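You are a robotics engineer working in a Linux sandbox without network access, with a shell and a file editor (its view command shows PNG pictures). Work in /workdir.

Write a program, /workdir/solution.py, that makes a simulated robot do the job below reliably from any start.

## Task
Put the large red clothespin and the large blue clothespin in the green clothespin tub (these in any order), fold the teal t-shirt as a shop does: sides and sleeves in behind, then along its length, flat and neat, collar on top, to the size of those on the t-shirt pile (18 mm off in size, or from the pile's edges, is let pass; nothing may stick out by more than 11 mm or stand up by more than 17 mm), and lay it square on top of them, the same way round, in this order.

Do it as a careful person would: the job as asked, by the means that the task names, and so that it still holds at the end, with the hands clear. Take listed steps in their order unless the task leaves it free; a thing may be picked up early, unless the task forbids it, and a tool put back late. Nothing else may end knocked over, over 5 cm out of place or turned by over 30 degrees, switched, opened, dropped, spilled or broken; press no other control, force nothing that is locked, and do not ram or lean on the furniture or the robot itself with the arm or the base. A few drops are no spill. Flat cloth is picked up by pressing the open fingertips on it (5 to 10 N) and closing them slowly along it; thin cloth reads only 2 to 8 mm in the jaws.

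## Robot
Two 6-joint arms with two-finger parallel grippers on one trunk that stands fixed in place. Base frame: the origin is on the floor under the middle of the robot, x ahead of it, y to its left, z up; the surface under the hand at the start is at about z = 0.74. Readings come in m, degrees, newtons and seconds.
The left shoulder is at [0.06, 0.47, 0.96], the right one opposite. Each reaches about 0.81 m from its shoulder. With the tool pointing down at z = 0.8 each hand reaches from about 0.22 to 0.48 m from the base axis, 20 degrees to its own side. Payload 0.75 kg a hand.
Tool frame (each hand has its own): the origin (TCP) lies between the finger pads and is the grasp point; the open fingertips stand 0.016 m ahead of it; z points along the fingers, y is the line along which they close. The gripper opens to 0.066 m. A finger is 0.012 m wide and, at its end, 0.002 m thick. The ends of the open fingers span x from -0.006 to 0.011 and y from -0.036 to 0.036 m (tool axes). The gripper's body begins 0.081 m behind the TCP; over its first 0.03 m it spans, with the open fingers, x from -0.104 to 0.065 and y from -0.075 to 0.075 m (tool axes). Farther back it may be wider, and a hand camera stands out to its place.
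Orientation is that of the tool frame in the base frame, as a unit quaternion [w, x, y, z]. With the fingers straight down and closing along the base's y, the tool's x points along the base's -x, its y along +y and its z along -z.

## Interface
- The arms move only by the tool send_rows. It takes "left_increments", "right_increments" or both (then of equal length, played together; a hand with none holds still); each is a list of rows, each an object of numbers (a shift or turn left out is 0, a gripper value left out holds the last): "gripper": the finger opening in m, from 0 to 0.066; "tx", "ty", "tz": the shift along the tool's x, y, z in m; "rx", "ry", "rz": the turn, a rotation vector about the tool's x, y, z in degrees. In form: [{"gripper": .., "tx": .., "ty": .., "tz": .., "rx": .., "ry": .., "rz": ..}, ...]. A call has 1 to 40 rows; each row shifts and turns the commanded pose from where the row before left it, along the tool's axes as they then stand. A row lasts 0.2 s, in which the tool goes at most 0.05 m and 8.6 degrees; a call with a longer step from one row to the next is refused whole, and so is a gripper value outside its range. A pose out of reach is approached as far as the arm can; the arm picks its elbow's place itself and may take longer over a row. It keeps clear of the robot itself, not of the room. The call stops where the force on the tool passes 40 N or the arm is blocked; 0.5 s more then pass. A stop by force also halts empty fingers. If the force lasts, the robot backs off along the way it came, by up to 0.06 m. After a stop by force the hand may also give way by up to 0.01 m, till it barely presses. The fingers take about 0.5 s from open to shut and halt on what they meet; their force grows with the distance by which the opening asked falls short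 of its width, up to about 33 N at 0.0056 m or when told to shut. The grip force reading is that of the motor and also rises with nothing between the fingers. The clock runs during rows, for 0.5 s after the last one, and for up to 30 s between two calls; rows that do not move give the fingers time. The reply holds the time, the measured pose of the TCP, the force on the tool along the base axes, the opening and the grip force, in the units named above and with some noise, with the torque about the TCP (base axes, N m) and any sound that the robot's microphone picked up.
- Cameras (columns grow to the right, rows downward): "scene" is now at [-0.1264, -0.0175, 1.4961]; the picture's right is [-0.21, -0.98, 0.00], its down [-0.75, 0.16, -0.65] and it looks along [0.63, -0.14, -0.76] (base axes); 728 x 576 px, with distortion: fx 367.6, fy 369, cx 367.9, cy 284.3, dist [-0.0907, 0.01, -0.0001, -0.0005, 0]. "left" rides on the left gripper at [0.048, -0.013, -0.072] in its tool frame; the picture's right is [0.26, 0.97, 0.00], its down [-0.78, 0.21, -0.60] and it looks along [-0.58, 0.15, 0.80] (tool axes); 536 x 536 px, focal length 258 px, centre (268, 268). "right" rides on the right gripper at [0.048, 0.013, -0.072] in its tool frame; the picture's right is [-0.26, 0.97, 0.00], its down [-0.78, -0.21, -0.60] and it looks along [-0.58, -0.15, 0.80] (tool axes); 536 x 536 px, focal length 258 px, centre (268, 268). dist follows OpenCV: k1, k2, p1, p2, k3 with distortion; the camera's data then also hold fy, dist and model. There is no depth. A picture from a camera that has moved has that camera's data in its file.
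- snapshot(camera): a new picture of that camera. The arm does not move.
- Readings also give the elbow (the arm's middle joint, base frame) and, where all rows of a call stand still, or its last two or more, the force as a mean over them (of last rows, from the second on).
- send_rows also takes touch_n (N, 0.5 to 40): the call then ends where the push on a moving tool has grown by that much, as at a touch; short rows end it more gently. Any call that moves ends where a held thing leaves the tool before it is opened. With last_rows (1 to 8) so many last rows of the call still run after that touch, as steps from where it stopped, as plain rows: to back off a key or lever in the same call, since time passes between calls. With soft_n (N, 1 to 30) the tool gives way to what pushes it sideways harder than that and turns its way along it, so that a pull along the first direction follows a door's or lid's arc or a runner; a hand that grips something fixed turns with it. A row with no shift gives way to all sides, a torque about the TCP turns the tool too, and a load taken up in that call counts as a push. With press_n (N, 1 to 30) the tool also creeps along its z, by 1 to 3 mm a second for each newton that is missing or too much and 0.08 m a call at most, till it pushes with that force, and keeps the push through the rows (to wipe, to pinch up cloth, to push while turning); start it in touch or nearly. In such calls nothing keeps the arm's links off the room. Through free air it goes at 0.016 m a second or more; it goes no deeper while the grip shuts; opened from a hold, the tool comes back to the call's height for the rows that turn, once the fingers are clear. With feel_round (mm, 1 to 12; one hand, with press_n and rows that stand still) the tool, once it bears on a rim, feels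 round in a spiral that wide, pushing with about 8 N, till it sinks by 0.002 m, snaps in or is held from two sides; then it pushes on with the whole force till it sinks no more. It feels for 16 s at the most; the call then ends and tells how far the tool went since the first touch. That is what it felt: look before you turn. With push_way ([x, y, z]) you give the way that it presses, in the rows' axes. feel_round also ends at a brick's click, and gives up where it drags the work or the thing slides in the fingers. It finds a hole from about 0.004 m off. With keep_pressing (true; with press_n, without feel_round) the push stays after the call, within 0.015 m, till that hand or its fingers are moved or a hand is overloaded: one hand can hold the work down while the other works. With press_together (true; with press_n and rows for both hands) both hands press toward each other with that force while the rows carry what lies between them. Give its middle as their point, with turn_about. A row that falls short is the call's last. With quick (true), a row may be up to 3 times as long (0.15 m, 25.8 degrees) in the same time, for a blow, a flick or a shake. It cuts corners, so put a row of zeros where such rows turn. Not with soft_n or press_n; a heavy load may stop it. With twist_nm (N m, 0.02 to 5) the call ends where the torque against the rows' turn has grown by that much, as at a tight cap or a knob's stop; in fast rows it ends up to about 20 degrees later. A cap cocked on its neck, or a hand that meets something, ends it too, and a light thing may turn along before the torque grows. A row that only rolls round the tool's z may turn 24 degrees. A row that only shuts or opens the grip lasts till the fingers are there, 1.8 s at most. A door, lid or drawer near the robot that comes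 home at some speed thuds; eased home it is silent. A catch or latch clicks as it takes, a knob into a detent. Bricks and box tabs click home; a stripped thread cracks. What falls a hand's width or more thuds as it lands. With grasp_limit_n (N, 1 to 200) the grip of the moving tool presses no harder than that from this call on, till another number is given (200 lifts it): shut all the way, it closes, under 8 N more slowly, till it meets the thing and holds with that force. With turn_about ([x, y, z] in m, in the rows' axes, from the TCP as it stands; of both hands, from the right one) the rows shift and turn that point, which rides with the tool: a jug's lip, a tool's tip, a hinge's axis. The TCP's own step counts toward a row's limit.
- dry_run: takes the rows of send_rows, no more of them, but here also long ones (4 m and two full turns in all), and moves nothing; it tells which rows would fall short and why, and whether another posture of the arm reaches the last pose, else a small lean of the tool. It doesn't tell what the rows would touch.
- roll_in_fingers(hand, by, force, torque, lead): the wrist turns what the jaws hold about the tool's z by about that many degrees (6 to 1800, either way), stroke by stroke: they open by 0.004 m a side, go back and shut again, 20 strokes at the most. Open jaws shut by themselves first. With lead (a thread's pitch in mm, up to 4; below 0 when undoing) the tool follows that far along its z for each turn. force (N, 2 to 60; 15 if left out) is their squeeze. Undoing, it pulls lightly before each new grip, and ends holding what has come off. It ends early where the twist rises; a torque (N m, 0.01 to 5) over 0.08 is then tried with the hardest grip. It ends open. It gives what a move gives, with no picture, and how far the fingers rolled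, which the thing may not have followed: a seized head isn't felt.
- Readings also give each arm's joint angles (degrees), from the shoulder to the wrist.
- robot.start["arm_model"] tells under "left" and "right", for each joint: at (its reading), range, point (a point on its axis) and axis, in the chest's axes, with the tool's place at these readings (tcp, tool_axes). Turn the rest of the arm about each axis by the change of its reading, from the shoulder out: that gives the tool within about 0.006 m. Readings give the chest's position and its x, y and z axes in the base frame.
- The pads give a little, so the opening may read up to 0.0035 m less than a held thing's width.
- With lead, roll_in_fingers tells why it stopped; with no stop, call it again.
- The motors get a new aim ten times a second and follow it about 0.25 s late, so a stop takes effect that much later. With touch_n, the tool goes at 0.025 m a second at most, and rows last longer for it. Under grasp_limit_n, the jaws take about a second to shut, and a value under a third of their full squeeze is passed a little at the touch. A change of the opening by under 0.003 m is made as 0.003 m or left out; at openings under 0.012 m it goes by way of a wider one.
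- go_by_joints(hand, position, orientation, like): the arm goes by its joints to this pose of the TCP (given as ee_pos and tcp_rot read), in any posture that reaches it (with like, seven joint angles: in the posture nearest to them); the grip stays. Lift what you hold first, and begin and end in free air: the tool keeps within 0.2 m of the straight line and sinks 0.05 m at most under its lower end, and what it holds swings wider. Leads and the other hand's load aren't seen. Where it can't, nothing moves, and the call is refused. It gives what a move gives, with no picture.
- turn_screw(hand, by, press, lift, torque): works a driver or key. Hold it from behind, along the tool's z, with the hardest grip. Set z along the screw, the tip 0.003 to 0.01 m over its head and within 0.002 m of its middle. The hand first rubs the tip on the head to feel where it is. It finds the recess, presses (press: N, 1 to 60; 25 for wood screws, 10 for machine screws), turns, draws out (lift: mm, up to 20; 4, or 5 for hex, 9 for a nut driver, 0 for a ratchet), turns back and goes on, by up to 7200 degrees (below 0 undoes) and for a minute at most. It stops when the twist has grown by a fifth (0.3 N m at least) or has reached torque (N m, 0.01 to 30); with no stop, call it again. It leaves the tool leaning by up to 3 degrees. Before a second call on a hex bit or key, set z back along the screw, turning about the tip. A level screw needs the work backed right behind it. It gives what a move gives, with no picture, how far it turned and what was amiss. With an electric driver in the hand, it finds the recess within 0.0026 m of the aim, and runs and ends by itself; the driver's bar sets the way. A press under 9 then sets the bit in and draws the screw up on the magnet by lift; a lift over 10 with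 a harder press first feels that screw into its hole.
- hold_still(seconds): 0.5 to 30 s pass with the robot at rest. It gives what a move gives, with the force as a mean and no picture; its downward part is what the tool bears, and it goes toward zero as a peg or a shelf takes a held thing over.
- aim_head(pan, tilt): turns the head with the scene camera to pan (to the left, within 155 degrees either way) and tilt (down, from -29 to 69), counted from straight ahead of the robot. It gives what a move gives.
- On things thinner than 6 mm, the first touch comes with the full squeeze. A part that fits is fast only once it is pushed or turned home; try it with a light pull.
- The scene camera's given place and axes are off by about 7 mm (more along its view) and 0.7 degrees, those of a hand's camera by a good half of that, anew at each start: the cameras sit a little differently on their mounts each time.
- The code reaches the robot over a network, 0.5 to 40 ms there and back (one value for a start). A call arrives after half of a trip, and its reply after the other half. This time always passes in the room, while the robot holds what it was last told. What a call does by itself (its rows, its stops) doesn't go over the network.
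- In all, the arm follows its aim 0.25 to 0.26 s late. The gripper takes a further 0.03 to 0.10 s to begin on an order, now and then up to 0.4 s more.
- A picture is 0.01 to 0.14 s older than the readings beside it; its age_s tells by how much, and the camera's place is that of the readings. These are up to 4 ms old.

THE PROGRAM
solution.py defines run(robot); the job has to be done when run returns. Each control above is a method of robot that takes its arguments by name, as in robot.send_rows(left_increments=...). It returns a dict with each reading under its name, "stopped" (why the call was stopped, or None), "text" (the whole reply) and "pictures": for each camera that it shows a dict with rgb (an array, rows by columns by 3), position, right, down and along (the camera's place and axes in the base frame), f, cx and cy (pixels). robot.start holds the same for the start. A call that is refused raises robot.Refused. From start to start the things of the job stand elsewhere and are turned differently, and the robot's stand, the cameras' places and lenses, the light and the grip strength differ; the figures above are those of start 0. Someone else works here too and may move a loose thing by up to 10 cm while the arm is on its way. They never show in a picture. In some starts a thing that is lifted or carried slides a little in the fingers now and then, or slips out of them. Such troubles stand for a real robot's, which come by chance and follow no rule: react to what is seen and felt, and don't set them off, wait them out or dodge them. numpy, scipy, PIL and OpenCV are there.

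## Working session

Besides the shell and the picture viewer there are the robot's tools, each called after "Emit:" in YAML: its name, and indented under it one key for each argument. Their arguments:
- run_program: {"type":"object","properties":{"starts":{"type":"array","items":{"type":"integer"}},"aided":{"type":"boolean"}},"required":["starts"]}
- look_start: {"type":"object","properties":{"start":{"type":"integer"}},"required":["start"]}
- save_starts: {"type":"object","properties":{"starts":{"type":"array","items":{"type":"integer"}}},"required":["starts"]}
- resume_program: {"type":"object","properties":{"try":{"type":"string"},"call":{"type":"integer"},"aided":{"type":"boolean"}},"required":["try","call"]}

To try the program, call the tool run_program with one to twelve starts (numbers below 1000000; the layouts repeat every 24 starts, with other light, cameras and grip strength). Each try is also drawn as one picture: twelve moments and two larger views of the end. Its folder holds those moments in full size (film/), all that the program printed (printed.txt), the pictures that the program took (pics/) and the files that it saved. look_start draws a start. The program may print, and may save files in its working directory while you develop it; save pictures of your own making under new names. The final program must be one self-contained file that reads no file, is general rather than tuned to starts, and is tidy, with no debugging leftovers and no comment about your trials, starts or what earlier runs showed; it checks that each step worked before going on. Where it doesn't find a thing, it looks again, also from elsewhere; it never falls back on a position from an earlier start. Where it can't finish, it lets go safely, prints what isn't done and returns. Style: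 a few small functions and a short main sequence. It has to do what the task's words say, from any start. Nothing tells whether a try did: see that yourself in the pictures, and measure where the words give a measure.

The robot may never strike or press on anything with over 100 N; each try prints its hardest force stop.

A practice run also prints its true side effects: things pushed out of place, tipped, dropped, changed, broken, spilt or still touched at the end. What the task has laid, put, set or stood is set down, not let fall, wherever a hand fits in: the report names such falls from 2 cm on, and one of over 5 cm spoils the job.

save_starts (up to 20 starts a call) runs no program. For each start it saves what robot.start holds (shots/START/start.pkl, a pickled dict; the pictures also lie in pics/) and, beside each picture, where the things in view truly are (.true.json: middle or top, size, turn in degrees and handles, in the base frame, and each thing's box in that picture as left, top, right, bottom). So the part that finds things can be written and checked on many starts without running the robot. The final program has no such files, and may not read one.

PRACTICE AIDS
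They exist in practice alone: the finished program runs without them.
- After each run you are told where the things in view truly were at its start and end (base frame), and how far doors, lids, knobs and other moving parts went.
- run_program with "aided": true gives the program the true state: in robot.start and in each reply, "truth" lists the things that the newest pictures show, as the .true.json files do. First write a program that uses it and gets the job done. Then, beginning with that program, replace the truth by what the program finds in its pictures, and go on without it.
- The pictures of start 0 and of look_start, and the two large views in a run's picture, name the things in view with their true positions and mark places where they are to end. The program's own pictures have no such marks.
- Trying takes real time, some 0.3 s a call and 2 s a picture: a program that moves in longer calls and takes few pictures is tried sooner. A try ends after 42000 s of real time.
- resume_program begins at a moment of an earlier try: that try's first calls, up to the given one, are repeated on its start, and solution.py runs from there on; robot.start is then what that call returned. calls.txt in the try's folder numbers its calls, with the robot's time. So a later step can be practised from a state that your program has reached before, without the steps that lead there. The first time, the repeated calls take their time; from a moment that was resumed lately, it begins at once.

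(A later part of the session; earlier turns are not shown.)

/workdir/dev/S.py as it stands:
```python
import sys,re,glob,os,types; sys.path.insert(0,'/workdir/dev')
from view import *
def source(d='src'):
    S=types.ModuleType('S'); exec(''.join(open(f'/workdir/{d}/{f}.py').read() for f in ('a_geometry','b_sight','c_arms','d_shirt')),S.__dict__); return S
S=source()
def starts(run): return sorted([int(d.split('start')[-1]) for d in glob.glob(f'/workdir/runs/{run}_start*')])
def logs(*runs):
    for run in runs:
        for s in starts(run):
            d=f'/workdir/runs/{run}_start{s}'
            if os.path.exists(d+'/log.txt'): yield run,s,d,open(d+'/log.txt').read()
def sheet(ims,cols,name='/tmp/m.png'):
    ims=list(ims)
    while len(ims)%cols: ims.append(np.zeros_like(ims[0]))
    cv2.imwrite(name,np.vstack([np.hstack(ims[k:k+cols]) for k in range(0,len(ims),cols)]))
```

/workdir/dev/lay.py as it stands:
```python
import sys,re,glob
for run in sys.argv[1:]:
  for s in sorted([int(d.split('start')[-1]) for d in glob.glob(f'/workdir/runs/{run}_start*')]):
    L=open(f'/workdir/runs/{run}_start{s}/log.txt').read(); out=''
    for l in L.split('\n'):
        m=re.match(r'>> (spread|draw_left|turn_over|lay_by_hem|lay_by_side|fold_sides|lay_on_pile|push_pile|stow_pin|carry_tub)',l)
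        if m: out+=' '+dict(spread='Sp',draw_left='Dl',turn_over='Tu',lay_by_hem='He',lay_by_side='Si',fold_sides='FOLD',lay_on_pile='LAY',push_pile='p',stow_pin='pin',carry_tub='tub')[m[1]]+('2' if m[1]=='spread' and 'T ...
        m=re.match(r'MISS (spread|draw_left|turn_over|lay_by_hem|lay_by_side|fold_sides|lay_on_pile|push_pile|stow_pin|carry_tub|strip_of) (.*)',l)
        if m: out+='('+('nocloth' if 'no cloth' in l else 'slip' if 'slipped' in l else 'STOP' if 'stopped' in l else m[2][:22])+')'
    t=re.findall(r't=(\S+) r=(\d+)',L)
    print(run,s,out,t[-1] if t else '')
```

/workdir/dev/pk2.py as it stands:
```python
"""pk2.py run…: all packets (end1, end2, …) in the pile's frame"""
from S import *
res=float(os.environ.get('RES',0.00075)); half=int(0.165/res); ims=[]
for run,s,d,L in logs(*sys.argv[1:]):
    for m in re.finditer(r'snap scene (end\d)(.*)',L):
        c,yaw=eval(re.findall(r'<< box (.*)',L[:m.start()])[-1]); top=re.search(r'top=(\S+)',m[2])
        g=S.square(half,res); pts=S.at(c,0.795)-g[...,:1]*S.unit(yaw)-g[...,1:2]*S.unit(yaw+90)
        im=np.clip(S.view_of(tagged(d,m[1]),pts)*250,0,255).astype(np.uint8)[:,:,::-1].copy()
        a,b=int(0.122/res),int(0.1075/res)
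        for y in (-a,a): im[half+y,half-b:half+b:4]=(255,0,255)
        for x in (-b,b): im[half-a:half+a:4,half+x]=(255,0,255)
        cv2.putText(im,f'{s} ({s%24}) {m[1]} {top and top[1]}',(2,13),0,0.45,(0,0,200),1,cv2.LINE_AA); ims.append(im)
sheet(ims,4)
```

Emit:
run_program:
  starts: [144,145,147,151,153,154,157,159,161,163,165,167]
  aided: true

```text
start 144: the program ran to its end; ended at 621 s after 274 calls; force stops 0; side effects: none; picture: runs/034_start144/film.png
truly, at the start (base frame, m): large red clothespin middle [0.292, 0.067, 0.748], turned 167.0 degrees; peg tub top [0.553, 0.215, 0.744], turned -64.0 degrees; large blue clothespin middle [0.448, 0.064, 0.748], turned -96.0 degrees; teal t-shirt middle [0.483, -0.173, 0.768], its own corners (two of the hem, then the upper outer ends) [[0.485, -0.216, 0.743], [0.425, -0.2, 0.741], [0.506, -0.033, 0.741], [0.524, -0.251, 0.745]], the middle of its top edge [0.539, -0.223, 0.742], 22% lying open; green clothespin tub middle [0.553, 0.215, 0.76], turned -64.0 degrees
truly, at the end (base frame, m): large red clothespin middle [0.526, 0.2, 0.752], turned 111.0 degrees; peg tub top [0.547, 0.213, 0.744], turned -72.0 degrees; large blue clothespin middle [0.56, 0.21, 0.752], turned -74.0 degrees; teal t-shirt middle [0.479, -0.525, 0.793], its own corners (two of the hem, then the upper outer ends) [[0.604, -0.491, 0.788], [0.605, -0.579, 0.79], [0.541, -0.52, 0.8], [0.526, -0.553, 0.801]], the middle of its top edge [0.591, -0.528, 0.798], 28% lying open; folded orange t-shirt middle [0.484, -0.526, 0.771], turned -94.0 degrees; folded yellow t-shirt middle [0.493, -0.531, 0.75], turned -95.0 degrees; red shop towel middle [0.623, 0.676, 0.758], its own corners [[0.579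, 0.685, 0.741], [0.543, 0.618, 0.755], [0.661, 0.527, 0.742], [0.641, 0.803, 0.741]], 33% lying open; green clothespin tub middle [0.547, 0.213, 0.76], turned -72.0 degrees

start 145: the program ran to its end; ended at 291 s after 137 calls; force stops 0; side effects: none; picture: runs/034_start145/film.png
truly, at the start (base frame, m): large red clothespin middle [0.439, 0.055, 0.748], turned -58.0 degrees; peg tub top [0.531, 0.215, 0.744], turned -55.0 degrees; large blue clothespin middle [0.288, 0.086, 0.748], turned -112.0 degrees; teal t-shirt middle [0.479, -0.22, 0.768], its own corners (two of the hem, then the upper outer ends) [[0.495, -0.26, 0.743], [0.433, -0.265, 0.741], [0.455, -0.08, 0.741], [0.543, -0.28, 0.745]], the middle of its top edge [0.549, -0.249, 0.742], 22% lying open; green clothespin tub middle [0.531, 0.215, 0.76], turned -55.0 degrees
truly, at the end (base frame, m): large red clothespin middle [0.494, 0.191, 0.752], turned -54.0 degrees; peg tub top [0.525, 0.209, 0.744], turned -62.0 degrees; large blue clothespin middle [0.532, 0.216, 0.752], turned -64.0 degrees; teal t-shirt middle [0.504, -0.545, 0.792], its own corners (two of the hem, then the upper outer ends) [[0.597, -0.444, 0.788], [0.646, -0.545, 0.797], [0.539, -0.513, 0.786], [0.56, -0.555, 0.795]], the middle of its top edge [0.593, -0.483, 0.788], 29% lying open; folded orange t-shirt middle [0.505, -0.542, 0.771], turned -65.0 degrees; folded yellow t-shirt middle [0.513, -0.539, 0.75], turned -65.0 degrees; red shop towel middle [0.623, 0.677, 0.758], its own corners [[0.579, 0.685, 0.741], [0.543, 0.618, 0.755], [0.661, 0.528, 0.742], [0.64, 0.804, 0.741]], 33% lying open; green clothespin tub middle [0.525, 0.209, 0.76], turned -62.0 degrees

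start 147: the program ran to its end; ended at 307 s after 144 calls; force stops 0; side effects: none; picture: runs/034_start147/film.png
truly, at the start (base frame, m): large red clothespin middle [0.242, 0.277, 0.748], turned 79.0 degrees; peg tub top [0.46, 0.087, 0.744], turned -106.0 degrees; large blue clothespin middle [0.314, 0.074, 0.748], turned -57.0 degrees; teal t-shirt middle [0.303, -0.172, 0.768], its own corners (two of the hem, then the upper outer ends) [[0.307, -0.215, 0.743], [0.246, -0.203, 0.741], [0.317, -0.031, 0.741], [0.348, -0.248, 0.745]], the middle of its top edge [0.362, -0.219, 0.742], 22% lying open; green clothespin tub middle [0.46, 0.087, 0.76], turned -106.0 degrees
truly, at the end (base frame, m): large red clothespin middle [0.428, 0.107, 0.752], turned 71.0 degrees; peg tub top [0.452, 0.098, 0.744], turned -107.0 degrees; large blue clothespin middle [0.463, 0.09, 0.752], turned -106.0 degrees; teal t-shirt middle [0.431, -0.504, 0.793], its own corners (two of the hem, then the upper outer ends) [[0.556, -0.433, 0.787], [0.569, -0.544, 0.791], [0.46, -0.495, 0.791], [0.504, -0.54, 0.794]], the middle of its top edge [0.542, -0.491, 0.789], 28% lying open; red shop towel middle [0.523, 0.677, 0.758], its own corners [[0.479, 0.685, 0.741], [0.443, 0.618, 0.755], [0.561, 0.528, 0.742], [0.54, 0.804, 0.741]], 33% lying open; folded orange t-shirt middle [0.43, -0.506, 0.771], turned -78.0 degrees; folded yellow t-shirt middle [0.444, -0.499, 0.75], turned -79.0 degrees

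start 151: the program ran to its end; ended at 330 s after 152 calls; force stops 0; side effects: none; picture: runs/034_start151/film.png
truly, at the start (base frame, m): large red clothespin middle [0.332, 0.145, 0.748], turned -72.0 degrees; peg tub top [0.534, 0.153, 0.744], turned -73.0 degrees; large blue clothespin middle [0.422, 0.123, 0.748], turned -74.0 degrees; teal t-shirt middle [0.521, -0.183, 0.768], its own corners (two of the hem, then the upper outer ends) [[0.517, -0.226, 0.743], [0.46, -0.202, 0.741], [0.564, -0.047, 0.741], [0.551, -0.266, 0.745]], the middle of its top edge [0.57, -0.241, 0.742], 22% lying open; green clothespin tub middle [0.534, 0.153, 0.76], turned -73.0 degrees
truly, at the end (base frame, m): large red clothespin middle [0.515, 0.147, 0.752], turned -80.0 degrees; peg tub top [0.537, 0.152, 0.744], turned -78.0 degrees; large blue clothespin middle [0.549, 0.156, 0.752], turned -76.0 degrees; teal t-shirt middle [0.553, -0.576, 0.792], its own corners (two of the hem, then the upper outer ends) [[0.677, -0.514, 0.772], [0.684, -0.625, 0.798], [0.596, -0.556, 0.786], [0.604, -0.6, 0.794]], the middle of its top edge [0.66, -0.548, 0.789], 29% lying open; folded orange t-shirt middle [0.555, -0.576, 0.771], turned -82.0 degrees; folded yellow t-shirt middle [0.565, -0.566, 0.75], turned -82.0 degrees

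start 153: the program ran to its end; ended at 358 s after 156 calls; force stops 0; side effects: none; picture: runs/034_start153/film.png
truly, at the start (base frame, m): large red clothespin middle [0.278, 0.006, 0.748], turned -94.0 degrees; peg tub top [0.449, 0.037, 0.744], turned -39.0 degrees; large blue clothespin middle [0.309, 0.103, 0.748], turned -128.0 degrees; teal t-shirt middle [0.43, -0.231, 0.768], its own corners (two of the hem, then the upper outer ends) [[0.433, -0.274, 0.743], [0.372, -0.26, 0.741], [0.448, -0.09, 0.741], [0.473, -0.308, 0.745]], the middle of its top edge [0.487, -0.28, 0.742], 22% lying open; green clothespin tub middle [0.449, 0.037, 0.76], turned -39.0 degrees
truly, at the end (base frame, m): large red clothespin middle [0.426, 0.029, 0.752], turned -38.0 degrees; peg tub top [0.436, 0.041, 0.744], turned -39.0 degrees; large blue clothespin middle [0.446, 0.052, 0.752], turned -35.0 degrees; teal t-shirt middle [0.367, -0.657, 0.792], its own corners (two of the hem, then the upper outer ends) [[0.496, -0.66, 0.79], [0.476, -0.717, 0.793], [0.404, -0.694, 0.79], [0.41, -0.706, 0.803]], the middle of its top edge [0.477, -0.688, 0.799], 29% lying open; red shop towel middle [0.573, 0.626, 0.758], its own corners [[0.529, 0.635, 0.741], [0.493, 0.568, 0.755], [0.611, 0.477, 0.742], [0.591, 0.753, 0.741]], 33% lying open; folded orange t-shirt middle [0.367, -0.657, 0.771], turned -103.0 degrees; folded yellow t-shirt middle [0.378, -0.666, 0.75], turned -104.0 degrees

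start 154: the program ran to its end; ended at 310 s after 144 calls; force stops 0; side effects: none; picture: runs/034_start154/film.png
truly, at the start (base frame, m): large red clothespin middle [0.302, 0.21, 0.748], turned 15.0 degrees; peg tub top [0.465, 0.265, 0.744], turned -108.0 degrees; large blue clothespin middle [0.263, 0.338, 0.748], turned -114.0 degrees; teal t-shirt middle [0.438, 0.036, 0.768], its own corners (two of the hem, then the upper outer ends) [[0.453, -0.004, 0.743], [0.392, -0.008, 0.741], [0.415, 0.177, 0.741], [0.502, -0.025, 0.745]], the middle of its top edge [0.507, 0.007, 0.742], 22% lying open; green clothespin tub middle [0.465, 0.265, 0.76], turned -108.0 degrees
truly, at the end (base frame, m): large red clothespin middle [0.456, 0.264, 0.752], turned -124.0 degrees; peg tub top [0.473, 0.252, 0.744], turned -118.0 degrees; large blue clothespin middle [0.486, 0.259, 0.752], turned -122.0 degrees; teal t-shirt middle [0.377, -0.461, 0.794], its own corners (two of the hem, then the upper outer ends) [[0.482, -0.378, 0.788], [0.475, -0.455, 0.8], [0.412, -0.429, 0.792], [0.453, -0.47, 0.811]], the middle of its top edge [0.497, -0.439, 0.792], 27% lying open; green clothespin tub middle [0.473, 0.252, 0.76], turned -118.0 degrees; folded orange t-shirt middle [0.383, -0.458, 0.771], turned -75.0 degrees; folded yellow t-shirt middle [0.394, -0.451, 0.75], turned -75.0 degrees

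start 157: the program ran to its end; ended at 306 s after 138 calls; force stops 0; side effects: none; picture: runs/034_start157/film.png
truly, at the start (base frame, m): large red clothespin middle [0.28, 0.212, 0.748], turned 21.0 degrees; peg tub top [0.545, 0.276, 0.744], turned -82.0 degrees; large blue clothespin middle [0.433, 0.366, 0.748], turned -117.0 degrees; teal t-shirt middle [0.456, -0.052, 0.768], its own corners (two of the hem, then the upper outer ends) [[0.463, -0.095, 0.743], [0.402, -0.086, 0.741], [0.463, 0.09, 0.741], [0.506, -0.125, 0.745]], the middle of its top edge [0.518, -0.095, 0.742], 22% lying open; green clothespin tub middle [0.545, 0.276, 0.76], turned -82.0 degrees; folded orange t-shirt middle [0.413, -0.352, 0.771], turned -119.0 degrees; folded yellow t-shirt middle [0.423, -0.349, 0.75], turned -122.0 degrees
truly, at the end (base frame, m): large red clothespin middle [0.531, 0.293, 0.752], turned -71.0 degrees; peg tub top [0.553, 0.289, 0.744], turned -74.0 degrees; large blue clothespin middle [0.568, 0.302, 0.752], turned 109.0 degrees; teal t-shirt middle [0.397, -0.347, 0.792], its own corners (two of the hem, then the upper outer ends) [[0.546, -0.378, 0.784], [0.489, -0.423, 0.801], [0.433, -0.364, 0.787], [0.395, -0.412, 0.8]], the middle of its top edge [0.475, -0.416, 0.804], 29% lying open; green clothespin tub middle [0.553, 0.289, 0.76], turned -74.0 degrees

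start 159: the program ran to its end; ended at 392 s after 175 calls; force stops 0; side effects: none; picture: runs/034_start159/film.png
truly, at the start (base frame, m): large red clothespin middle [0.32, 0.224, 0.748], turned 55.0 degrees; peg tub top [0.564, 0.336, 0.744], turned -108.0 degrees; large blue clothespin middle [0.446, 0.231, 0.748], turned -133.0 degrees; teal t-shirt middle [0.472, 0.03, 0.768], its own corners (two of the hem, then the upper outer ends) [[0.46, -0.011, 0.743], [0.408, 0.024, 0.741], [0.54, 0.155, 0.741], [0.485, -0.057, 0.745]], the middle of its top edge [0.509, -0.035, 0.742], 22% lying open; green clothespin tub middle [0.564, 0.336, 0.76], turned -108.0 degrees
truly, at the end (base frame, m): large red clothespin middle [0.596, 0.319, 0.752], turned -113.0 degrees; peg tub top [0.571, 0.33, 0.744], turned -112.0 degrees; large blue clothespin middle [0.564, 0.343, 0.752], turned -118.0 degrees; teal t-shirt middle [0.387, -0.467, 0.793], its own corners (two of the hem, then the upper outer ends) [[0.485, -0.369, 0.789], [0.497, -0.456, 0.786], [0.423, -0.429, 0.789], [0.457, -0.464, 0.801]], the middle of its top edge [0.506, -0.451, 0.784], 28% lying open; green clothespin tub middle [0.571, 0.33, 0.76], turned -112.0 degrees; folded orange t-shirt middle [0.399, -0.468, 0.771], turned -73.0 degrees; folded yellow t-shirt middle [0.41, -0.46, 0.75], turned -72.0 degrees

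start 161: the program ran to its end; ended at 319 s after 145 calls; force stops 0; side effects: none; picture: runs/034_start161/film.png
truly, at the start (base frame, m): large red clothespin middle [0.462, 0.135, 0.748], turned -122.0 degrees; peg tub top [0.576, 0.312, 0.744], turned -96.0 degrees; large blue clothespin middle [0.405, 0.284, 0.748], turned -122.0 degrees; teal t-shirt middle [0.501, -0.026, 0.768], its own corners (two of the hem, then the upper outer ends) [[0.498, -0.07, 0.743], [0.44, -0.048, 0.741], [0.538, 0.111, 0.741], [0.533, -0.109, 0.745]], the middle of its top edge [0.551, -0.082, 0.742], 22% lying open
truly, at the end (base frame, m): large red clothespin middle [0.564, 0.311, 0.752], turned -102.0 degrees; peg tub top [0.583, 0.31, 0.744], turned -102.0 degrees; large blue clothespin middle [0.593, 0.307, 0.752], turned 79.0 degrees; teal t-shirt middle [0.414, -0.539, 0.792], its own corners (two of the hem, then the upper outer ends) [[0.546, -0.541, 0.791], [0.548, -0.595, 0.794], [0.441, -0.512, 0.792], [0.429, -0.589, 0.797]], the middle of its top edge [0.52, -0.551, 0.804], 28% lying open; folded orange t-shirt middle [0.425, -0.537, 0.771], turned -97.0 degrees; green clothespin tub middle [0.583, 0.31, 0.76], turned -102.0 degrees; folded yellow t-shirt middle [0.433, -0.544, 0.75], turned -98.0 degrees

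start 163: the program ran to its end; ended at 338 s after 152 calls; force stops 0; side effects: none; picture: runs/034_start163/film.png
truly, at the start (base frame, m): large red clothespin middle [0.452, 0.007, 0.748], turned 63.0 degrees; peg tub top [0.631, 0.127, 0.744], turned -70.0 degrees; large blue clothespin middle [0.51, 0.204, 0.748], turned -94.0 degrees; teal t-shirt middle [0.446, -0.228, 0.768], its own corners (two of the hem, then the upper outer ends) [[0.441, -0.271, 0.743], [0.384, -0.246, 0.741], [0.491, -0.093, 0.741], [0.474, -0.312, 0.745]], the middle of its top edge [0.494, -0.286, 0.742], 22% lying open
truly, at the end (base frame, m): large red clothespin middle [0.617, 0.117, 0.752], turned 112.0 degrees; peg tub top [0.622, 0.128, 0.744], turned -71.0 degrees; large blue clothespin middle [0.656, 0.134, 0.752], turned -71.0 degrees; teal t-shirt middle [0.486, -0.669, 0.792], its own corners (two of the hem, then the upper outer ends) [[0.605, -0.61, 0.79], [0.608, -0.694, 0.796], [0.538, -0.626, 0.79], [0.511, -0.695, 0.793]], the middle of its top edge [0.6, -0.659, 0.789], 27% lying open; folded orange t-shirt middle [0.486, -0.674, 0.771], turned -86.0 degrees; folded yellow t-shirt middle [0.498, -0.67, 0.75], turned -86.0 degrees; red shop towel middle [0.673, 0.626, 0.758], its own corners [[0.629, 0.635, 0.741], [0.593, 0.568, 0.755], [0.711, 0.477, 0.742], [0.691, 0.753, 0.741]], 33% lying open

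start 165: the program ran to its end; ended at 449 s after 221 calls; force stops 0; side effects: none; picture: runs/034_start165/film.png
truly, at the start (base frame, m): large red clothespin middle [0.396, 0.128, 0.748], turned 42.0 degrees; peg tub top [0.639, 0.137, 0.744], turned -83.0 degrees; large blue clothespin middle [0.454, 0.251, 0.748], turned -148.0 degrees; teal t-shirt middle [0.517, -0.209, 0.768], its own corners (two of the hem, then the upper outer ends) [[0.53, -0.25, 0.743], [0.468, -0.25, 0.741], [0.503, -0.067, 0.741], [0.577, -0.274, 0.745]], the middle of its top edge [0.585, -0.242, 0.742], 22% lying open; green clothespin tub middle [0.639, 0.137, 0.76], turned -83.0 degrees
truly, at the end (base frame, m): large red clothespin middle [0.649, 0.405, 0.752], turned 89.0 degrees; peg tub top [0.662, 0.421, 0.744], turned -85.0 degrees; large blue clothespin middle [0.678, 0.405, 0.752], turned 93.0 degrees; teal t-shirt middle [0.445, -0.007, 0.746], its own corners (two of the hem, then the upper outer ends) [[0.683, -0.166, 0.743], [0.641, 0.161, 0.744], [0.337, 0.25, 0.743], [0.322, -0.259, 0.759]], the middle of its top edge [0.433, -0.019, 0.746], 73% lying open; folded orange t-shirt middle [0.624, -0.509, 0.771], turned -94.0 degrees; folded yellow t-shirt middle [0.633, -0.509, 0.75], turned -97.0 degrees; green clothespin tub middle [0.662, 0.421, 0.76], turned -85.0 degrees
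Not done: the t-shirt (move cap)
Not done: putting the tub back (the t-shirt lies there)

start 167: the program ran to its end; ended at 315 s after 145 calls; force stops 0; side effects: none; picture: runs/034_start167/film.png
truly, at the start (base frame, m): large red clothespin middle [0.294, 0.342, 0.748], turned 132.0 degrees; peg tub top [0.463, 0.253, 0.744], turned -93.0 degrees; large blue clothespin middle [0.272, 0.241, 0.748], turned -86.0 degrees; teal t-shirt middle [0.488, -0.028, 0.768], its own corners (two of the hem, then the upper outer ends) [[0.483, -0.071, 0.743], [0.426, -0.045, 0.741], [0.535, 0.107, 0.741], [0.515, -0.112, 0.745]], the middle of its top edge [0.535, -0.087, 0.742], 22% lying open; green clothespin tub middle [0.463, 0.253, 0.76], turned -93.0 degrees
truly, at the end (base frame, m): large red clothespin middle [0.463, 0.261, 0.752], turned 91.0 degrees; peg tub top [0.476, 0.256, 0.744], turned -92.0 degrees; large blue clothespin middle [0.492, 0.257, 0.752], turned -92.0 degrees; teal t-shirt middle [0.485, -0.495, 0.792], its own corners (two of the hem, then the upper outer ends) [[0.608, -0.456, 0.795], [0.603, -0.55, 0.789], [0.538, -0.49, 0.786], [0.539, -0.518, 0.792]], the middle of its top edge [0.596, -0.479, 0.79], 28% lying open; folded orange t-shirt middle [0.483, -0.496, 0.771], turned -91.0 degrees; green clothespin tub middle [0.476, 0.256, 0.76], turned -92.0 degrees; folded yellow t-shirt middle [0.49, -0.495, 0.75], turned -91.0 degrees
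```

```bash
cd /workdir; for s in 144 145 147 151 153 154 157 159 161 163 165 167; do echo "== $s"; grep -h '^TOP\|^OUT\|^MISS\|snap scene \(end\|final\)\|^DRAPE\|!!' runs/034_start$s/log.txt | sed 's/own=.*top=/top=/' | cut -c1-130; done; python3 dev/lay.py 034; python3 dev/pk2.py 034
```

```text
== 144
DRAPE 0 {'asides': {'left': 0.048, 'right': -0.05}, 'outs': {'left': 23.0, 'right': 38.091}, 'roll': 22, 'wider': 0.018, 'skew': 0
DRAPE 1 {'asides': {'left': 0.048, 'right': -0.05}, 'outs': {'left': 23.0, 'right': 38.091}, 'roll': 22, 'wider': 0.018, 'skew': -
DRAPE 2 {'asides': {'left': 0.048, 'right': -0.05}, 'outs': {'left': 23.0, 'right': 38.091}, 'roll': 22, 'wider': 0.018, 'skew': -
DRAPE 3 {'asides': {'left': 0.048, 'right': -0.05}, 'outs': {'left': 23.0, 'right': 38.091}, 'roll': 22, 'wider': 0.018, 'skew': -
TOP 0.812 bare 0.02
#129 snap scene end1 top=0.81 [[0.26, -0.191, 0.796], [0.323, -0.358, 0.797], [0.52, -0.297, 0.789], [0.492, -0.103, 0.787]] [0.01
MISS lay_on_pile a part of the t-shirt sticks out
DRAPE 4 {'asides': {'left': 0.047, 'right': -0.05}, 'outs': {'left': 20.0, 'right': 38.091}, 'roll': 22, 'wider': 0.018, 'skew': 0
DRAPE 5 {'asides': {'left': 0.047, 'right': -0.05}, 'outs': {'left': 20.0, 'right': 38.091}, 'roll': 22, 'wider': 0.018, 'skew': -
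DRAPE 6 {'asides': {'left': 0.047, 'right': -0.05}, 'outs': {'left': 20.0, 'right': 38.091}, 'roll': 22, 'wider': 0.018, 'skew': -
TOP 0.814 bare 0.021
#254 snap scene end2 top=0.812 [[0.261, -0.183, 0.8], [0.331, -0.36, 0.789], [0.53, -0.298, 0.795], [0.455, -0.089, 0.787]] [0.014
OUT [-2. -1. -3.  3.]
#274 snap scene final top=0.812  [0.014 0.003 0.   ]
== 145
DRAPE 0 {'asides': {'left': 0.048, 'right': -0.051}, 'outs': {'left': 23.0, 'right': 44.694}, 'roll': 22, 'wider': 0.018, 'skew': 
TOP 0.806 bare 0.019
#117 snap scene end1 top=0.809 [[0.275, -0.174, 0.792], [0.329, -0.356, 0.793], [0.551, -0.291, 0.789], [0.496, -0.101, 0.782]] [ 
OUT [-2. -5.  8.  0.]
#137 snap scene final top=0.809  [ 0.009 -0.007  0.   ]
== 147
   !! left hand out of reach, approached as far as the arm can: row 4 (row 4: the arm would meet the robot's body; short by 0.003 
DRAPE 0 {'asides': {'left': 0.047, 'right': -0.05}, 'outs': {'left': 23.0, 'right': 38.0}, 'roll': 22, 'wider': 0.018, 'skew': 0.0
DRAPE 1 {'asides': {'left': 0.047, 'right': -0.05}, 'outs': {'left': 23.0, 'right': 38.0}, 'roll': 22, 'wider': 0.018, 'skew': 0.0
TOP 0.809 bare 0.021
#123 snap scene end1 top=0.812 [[0.278, -0.167, 0.794], [0.332, -0.346, 0.79], [0.555, -0.273, 0.785], [0.47, -0.071, 0.779]] [0.0
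OUT [ 4. -5.  3.  2.]
#144 snap scene final top=0.812  [0.004 0.015 0.   ]
== 151
DRAPE 0 {'asides': {'left': 0.052, 'right': -0.05}, 'outs': {'left': 23.0, 'right': 38.222}, 'roll': 22, 'wider': 0.018, 'skew': 0
DRAPE 1 {'asides': {'left': 0.052, 'right': -0.05}, 'outs': {'left': 23.0, 'right': 38.222}, 'roll': 22, 'wider': 0.018, 'skew': -
TOP 0.809 bare 0.02
#129 snap scene end1 top=0.811 [[0.287, -0.167, 0.8], [0.335, -0.351, 0.793], [0.557, -0.291, 0.777], [0.521, -0.105, 0.782]] [ 0.
OUT [-0. -3. 12.  2.]
#152 snap scene final top=0.811  [ 0.001 -0.01   0.   ]
== 153
DRAPE 0 {'asides': {'left': 0.051, 'right': -0.053}, 'outs': {'left': 23.0, 'right': 37.873}, 'roll': 22, 'wider': 0.018, 'skew': 
DRAPE 1 {'asides': {'left': 0.051, 'right': -0.053}, 'outs': {'left': 23.0, 'right': 37.873}, 'roll': 22, 'wider': 0.018, 'skew': 
DRAPE 2 {'asides': {'left': 0.051, 'right': -0.053}, 'outs': {'left': 23.0, 'right': 37.873}, 'roll': 22, 'wider': 0.018, 'skew': 
TOP 0.813 bare 0.023
#130 snap scene end1 top=0.812 [[0.272, -0.175, 0.799], [0.342, -0.361, 0.8], [0.538, -0.296, 0.791], [0.474, -0.086, 0.785]] [ 0.
OUT [-4. -9.  0. -3.]
#156 snap scene final top=0.812  [ 0.016 -0.006  0.   ]
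== 154
DRAPE 0 {'asides': {'left': 0.049, 'right': -0.053}, 'outs': {'left': 26.0, 'right': 41.028}, 'roll': 22, 'wider': 0.018, 'skew': 
DRAPE 1 {'asides': {'left': 0.049, 'right': -0.053}, 'outs': {'left': 26.0, 'right': 41.028}, 'roll': 22, 'wider': 0.018, 'skew': 
TOP 0.814 bare 0.021
#123 snap scene end1 top=0.817 [[0.27, -0.158, 0.791], [0.308, -0.336, 0.79], [0.529, -0.289, 0.794], [0.486, -0.096, 0.794]] [-0.
OUT [-3.  7. -1. -5.]
#144 snap scene final top=0.817  [-0.006  0.002  0.   ]
== 157
DRAPE 0 {'asides': {'left': 0.047, 'right': -0.052}, 'outs': {'left': 20.0, 'right': 38.44}, 'roll': 22, 'wider': 0.018, 'skew': 0
DRAPE 1 {'asides': {'left': 0.047, 'right': -0.052}, 'outs': {'left': 20.0, 'right': 38.44}, 'roll': 22, 'wider': 0.018, 'skew': 0
TOP 0.808 bare 0.016
#121 snap scene end1 top=0.813 [[0.312, -0.148, 0.799], [0.342, -0.342, 0.787], [0.572, -0.262, 0.785], [0.539, -0.091, 0.785]] [-
OUT [-1.  4. -8.  1.]
#138 snap scene final top=0.813  [-0.01 -0.01  0.  ]
== 159
DRAPE 0 {'asides': {'left': 0.049, 'right': -0.052}, 'outs': {'left': 23.0, 'right': 41.028}, 'roll': 22, 'wider': 0.018, 'skew': 
DRAPE 1 {'asides': {'left': 0.049, 'right': -0.052}, 'outs': {'left': 23.0, 'right': 41.028}, 'roll': 22, 'wider': 0.018, 'skew': 
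TOP 0.816 bare 0.023
#151 snap scene end1 top=0.814 [[0.285, -0.147, 0.796], [0.32, -0.323, 0.801], [0.53, -0.288, 0.791], [0.495, -0.073, 0.793]] [ 0.
OUT [-8.  8.  3. -3.]
#175 snap scene final top=0.814  [ 0.008 -0.001  0.   ]
== 161
DRAPE 0 {'asides': {'left': 0.047, 'right': -0.049}, 'outs': {'left': 23.0, 'right': 38.222}, 'roll': 22, 'wider': 0.018, 'skew': 
DRAPE 1 {'asides': {'left': 0.047, 'right': -0.049}, 'outs': {'left': 23.0, 'right': 38.222}, 'roll': 22, 'wider': 0.018, 'skew': 
DRAPE 2 {'asides': {'left': 0.047, 'right': -0.049}, 'outs': {'left': 23.0, 'right': 38.222}, 'roll': 22, 'wider': 0.018, 'skew': 
TOP 0.805 bare 0.018
#125 snap scene end1 top=0.81 [[0.278, -0.154, 0.803], [0.322, -0.337, 0.796], [0.554, -0.263, 0.785], [0.508, -0.106, 0.776]] [ 0
OUT [ 1.  2. -5. -1.]
#145 snap scene final top=0.81  [ 0.007 -0.004  0.   ]
== 163
DRAPE 0 {'asides': {'left': 0.047, 'right': -0.052}, 'outs': {'left': 26.0, 'right': 38.265}, 'roll': 22, 'wider': 0.018, 'skew': 
DRAPE 1 {'asides': {'left': 0.047, 'right': -0.052}, 'outs': {'left': 26.0, 'right': 38.265}, 'roll': 22, 'wider': 0.018, 'skew': 
TOP 0.811 bare 0.022
#129 snap scene end1 top=0.808 [[0.272, -0.151, 0.801], [0.324, -0.34, 0.794], [0.54, -0.282, 0.781], [0.478, -0.084, 0.771]] [0.0
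OUT [ 1. -8.  7. -3.]
#152 snap scene final top=0.81  [0.012 0.001 0.   ]
== 165
MISS strip_of the sides are not folded in
#221 snap scene final top=0.765  [0.01  0.009 0.   ]
== 167
DRAPE 0 {'asides': {'left': 0.049, 'right': -0.053}, 'outs': {'left': 23.0, 'right': 44.664}, 'roll': 22, 'wider': 0.018, 'skew': 
DRAPE 1 {'asides': {'left': 0.049, 'right': -0.053}, 'outs': {'left': 23.0, 'right': 44.664}, 'roll': 22, 'wider': 0.018, 'skew': 
DRAPE 2 {'asides': {'left': 0.049, 'right': -0.053}, 'outs': {'left': 23.0, 'right': 44.664}, 'roll': 22, 'wider': 0.018, 'skew': 
DRAPE 3 {'asides': {'left': 0.049, 'right': -0.053}, 'outs': {'left': 23.0, 'right': 44.664}, 'roll': 22, 'wider': 0.018, 'skew': 
TOP 0.817 bare 0.024
#125 snap scene end1 top=0.818 [[0.264, -0.171, 0.794], [0.341, -0.349, 0.796], [0.544, -0.261, 0.787], [0.445, -0.075, 0.787]] [-
OUT [ 3. -4. 14.  1.]
#145 snap scene final top=0.816  [-0.005  0.005  0.   ]
034 144  pin pin tub Sp He Si- FOLD p p LAY(a part of the t-shirt ) p p Sp Tu He Si- Si FOLD p p LAY p p tub ('620.7', '6308')
034 145  pin pin tub Sp He Si- FOLD p p LAY p p tub ('290.7', '3563')
034 147  pin pin tub Sp He Si- FOLD p p LAY p p tub ('307.5', '3717')
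034 151  pin pin tub Sp He Si- FOLD p p p LAY p p p tub ('329.9', '3919')
034 153  pin pin tub Sp He Si- FOLD p p LAY p p p tub ('357.8', '4426')
034 154  pin pin tub Sp He Si- FOLD p p LAY p p tub ('310.3', '3862')
034 157  pin pin tub Sp He Si- FOLD p LAY p tub ('306.0', '4057')
034 159  pin pin tub Sp Tu Sp He Si- FOLD p p LAY p p p tub ('391.9', '4882')
034 161  pin pin tub Sp He Si- FOLD p p LAY p p tub ('319.3', '4170')
034 163  pin pin tub Sp He Si- FOLD p p p LAY p p p tub ('338.0', '3884')
034 165  pin pin tub Sp He He Si- FOLD(the sides are not fold) Sp Tu Si Dl Tu Tu He He He Tu Tu ('448.5', '5296')
034 167  pin pin tub Sp He Si- FOLD p p LAY p p tub ('314.7', '3995')
```

View /tmp/m.png

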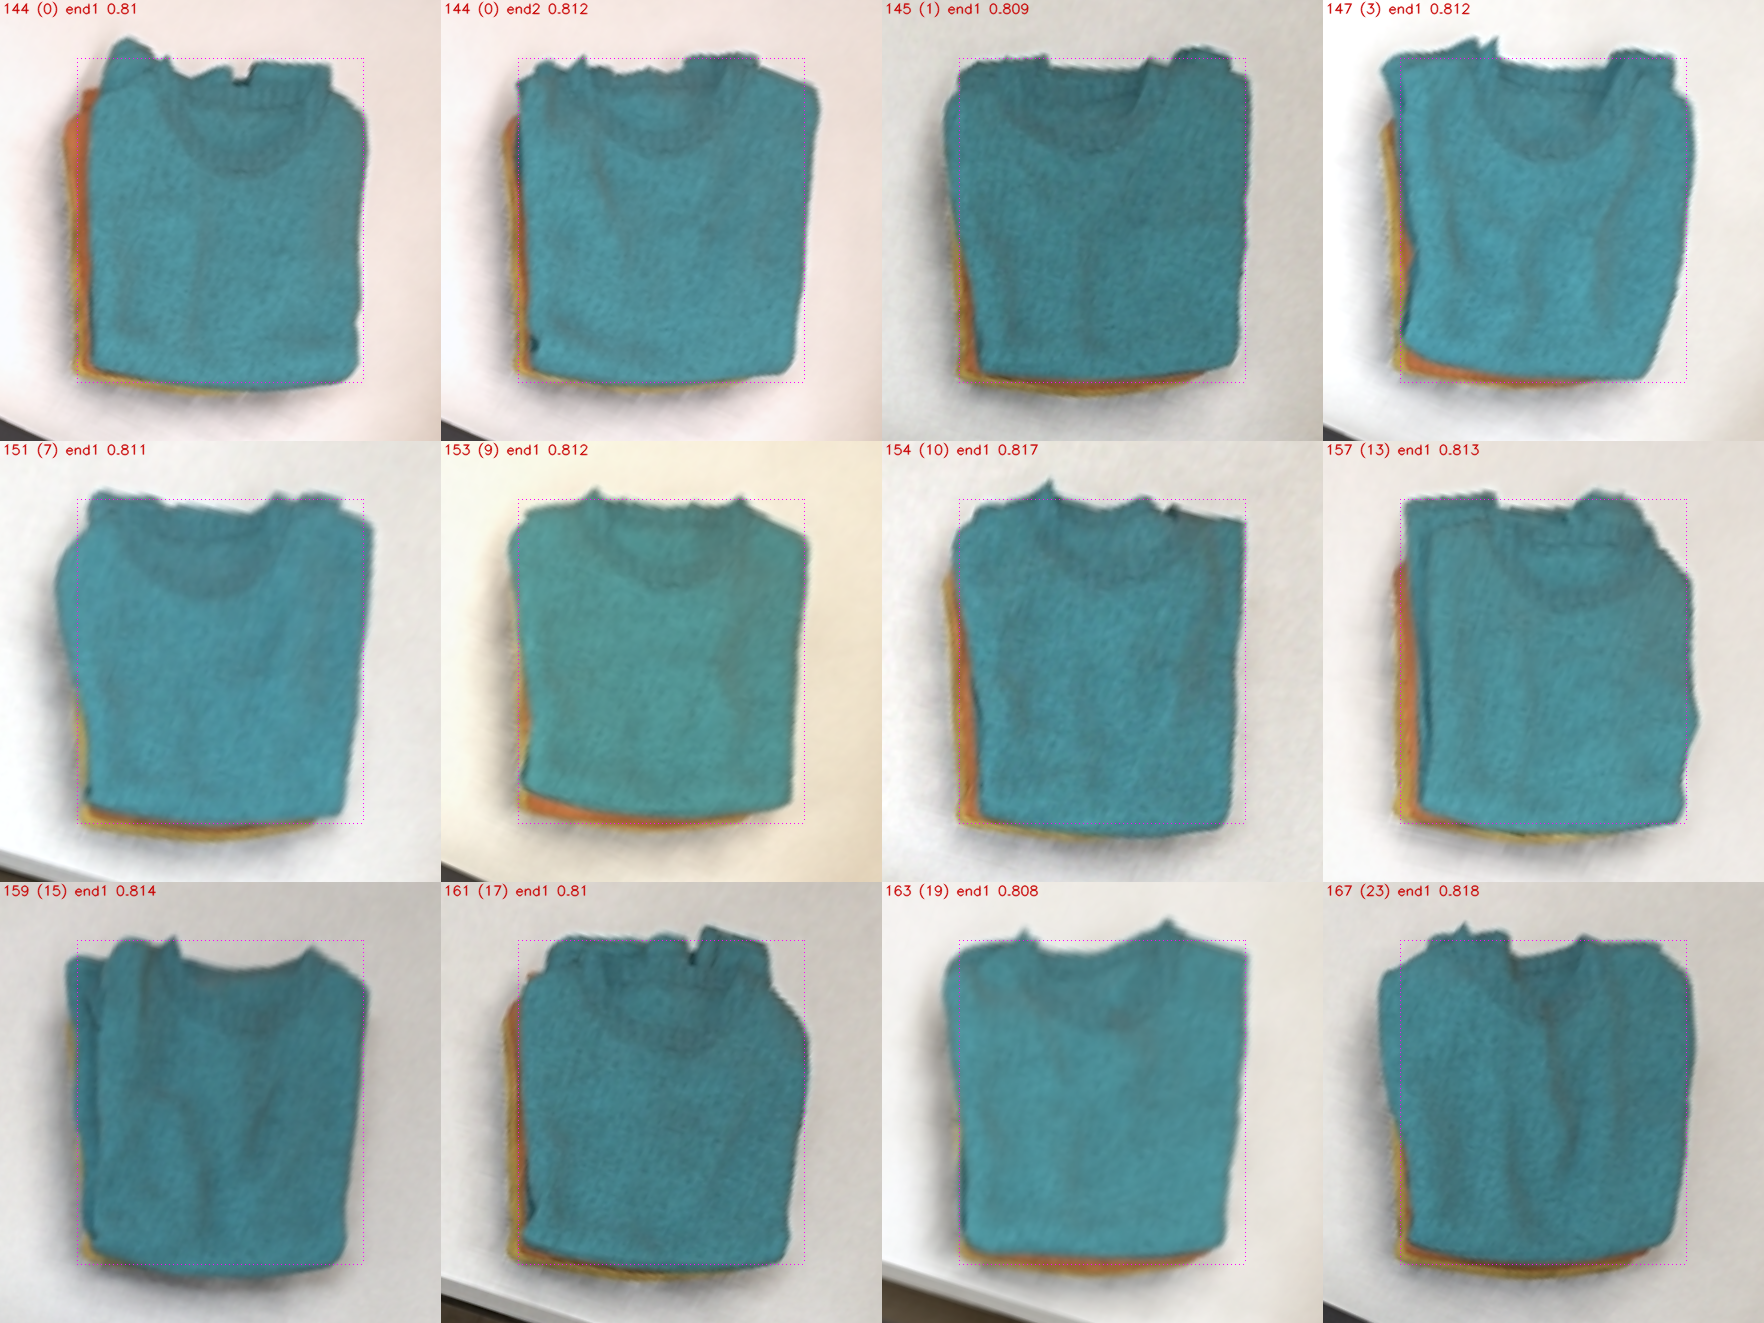

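```bash
cd /workdir; ls runs/034_start165 | grep 'foldsides\|foldonto'; grep -n 'edges fold_sides\|fold_lines\|hem_angle\|>> \|MISS\|strip_of\|front_rib' runs/034_start165/log.txt | cut -c1-150; COLS=6 python3 dev/view.py 034 165 layout1,layout2,layout3,layout4,foldsides0,foldontopile0,layout6,layout7,layout8,layout9,layout10,layout11,layout12,layout13,layout14,layout15,layout16,final 0.15 0.85 -0.4 0.45 0.0027 0.745
```

```text
tag_foldontopile0.npz
tag_foldsides0.npz
tag_foldsides1.npz
tag_foldsides2.npz
tag_foldsides3.npz
10:>> stow_pin ['S', 'red', -0.014]
31:>> stow_pin ['S', 'blue', 0.014]
54:>> carry_tub ['S', [0.659, 0.428, 0.0]]
67:>> put_pile_back ['S']
69:<< hem_angle [-9, 0.025]
70:>> spread ['S', 'pic', '[..]']
71:>> pinch ['pic', {'right': [0.515, -0.077, 0.0]}]
81:>> pinch ['pic', {'left': [0.46, 0.084, 0.0]}, {'left': -3.896}]
89:>> pinch ['pic', {'right': [0.453, -0.037, 0.0]}]
102:<< hem_angle [-171, 0.006]
103:>> lay_by_hem ['S', 'pic', '[..]', -171]
104:>> pinch ['pic', {'left': [0.578, 0.225, 0.0], 'right': [0.607, -0.079, 0.0]}]
121:<< hem_angle [-183, 0.008]
122:>> lay_by_hem ['S', 'pic', '[..]', -183]
123:>> pinch ['pic', {'left': [0.696, 0.134, 0.0], 'right': [0.677, -0.147, 0.0]}]
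140:<< hem_angle [-180, 0.007]
141:>> lay_by_side ['S', 'pic', '[..]', -180, -1]
142:>> pinch ['pic', {'left': [0.658, 0.146, 0.0], 'right': [0.324, 0.082, 0.0]}]
159:<< hem_angle [-90, 0.005]
160:<< fold_lines [[0.429, 0.205, 0.0], -82.562, [0.513, -0.252, 0.0]]
161:<< front_rib 0.057
162:>> fold_sides ['S', 'pic']
163:<< hem_angle [-90, 0.005]
164:<< fold_lines [[0.429, 0.205, 0.0], -82.562, [0.513, -0.252, 0.0]]
165:>> pinch ['pic', {'left': [0.523, 0.189, 0.0], 'right': [0.595, -0.201, 0.0]}, {'left': -82.562, 'right': 97.438}, 0.003]
182:   edges fold_sides [[-91, 67], [-78, 83]]
188:   edges fold_sides [[-97, 67], [-82, 86]]
194:   edges fold_sides [[-97, 73], [-84, 88]]
200:   edges fold_sides [[-95, 71], [-81, 88]]
207:MISS strip_of the sides are not folded in
208:>> put_down []
213:>> put_pile_back ['S']
215:<< hem_angle [24, 0.026]
216:>> spread ['S', 'pic', '[..]']
217:>> pinch ['pic', {'left': [0.478, 0.374, 0.0]}, {'left': -24.483}]
225:>> pinch ['pic', {'right': [0.426, -0.063, 0.0]}]
236:>> pinch ['pic', {'left': [0.383, 0.094, 0.0]}]
249:<< hem_angle [-207, 0.016]
250:>> turn_over ['S', 'pic', '[..]']
251:>> pinch ['pic', {'left': [0.326, 0.247, 0.0], 'right': [0.591, 0.004, 0.0]}]
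268:<< hem_angle [-84, 0.004]
269:<< fold_lines [[0.447, 0.217, 0.0], -79.164, [0.558, -0.232, 0.0]]
270:<< front_rib 0.006
271:>> lay_by_side ['S', 'pic', '[..]', -84, 1]
272:>> pinch ['pic', {'left': [0.608, 0.208, 0.0], 'right': [0.68, -0.101, 0.0]}]
289:<< hem_angle [-249, 0.009]
290:>> draw_left ['S', 'pic', '[..]']
291:>> pinch ['pic', {'left': [0.461, 0.171, 0.0]}]
301:<< hem_angle [-249, 0.011]
302:>> turn_over ['S', 'pic', '[..]']
303:>> pinch ['pic', {'left': [0.392, 0.325, 0.0], 'right': [0.658, -0.011, 0.0]}]
320:<< hem_angle [-243, 0.017]
321:>> turn_over ['S', 'pic', '[..]']
322:>> pinch ['pic', {'left': [0.635, 0.019, 0.0], 'right': [0.361, -0.236, 0.0]}]
339:<< hem_angle [-177, 0.006]
340:>> lay_by_hem ['S', 'pic', '[..]', -177]
341:>> pinch ['pic', {'left': [0.617, 0.162, 0.0], 'right': [0.649, -0.138, 0.0]}]
358:<< hem_angle [-186, 0.009]
359:>> lay_by_hem ['S', 'pic', '[..]', -186]
360:>> pinch ['pic', {'left': [0.691, 0.13, 0.0], 'right': [0.672, -0.146, 0.0]}]
377:<< hem_angle [-180, 0.01]
378:>> lay_by_hem ['S', 'pic', '[..]', -180]
379:>> pinch ['pic', {'left': [0.684, 0.13, 0.0], 'right': [0.688, -0.138, 0.0]}]
396:<< hem_angle [-6, 0.013]
397:>> turn_over ['S', 'pic', '[..]']
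398:>> pinch ['pic', {'left': [0.318, 0.197, 0.0], 'right': [0.695, -0.009, 0.0]}]
415:<< hem_angle [-171, 0.015]
416:>> turn_over ['S', 'pic', '[..]']
417:>> pinch ['pic', {'left': [0.335, 0.262, 0.0], 'right': [0.624, -0.099, 0.0]}]
434:>> put_down []
439:>> put_pile_back ['S']
442:>> put_down []
449:>> put_down []
456:>> put_down []
```

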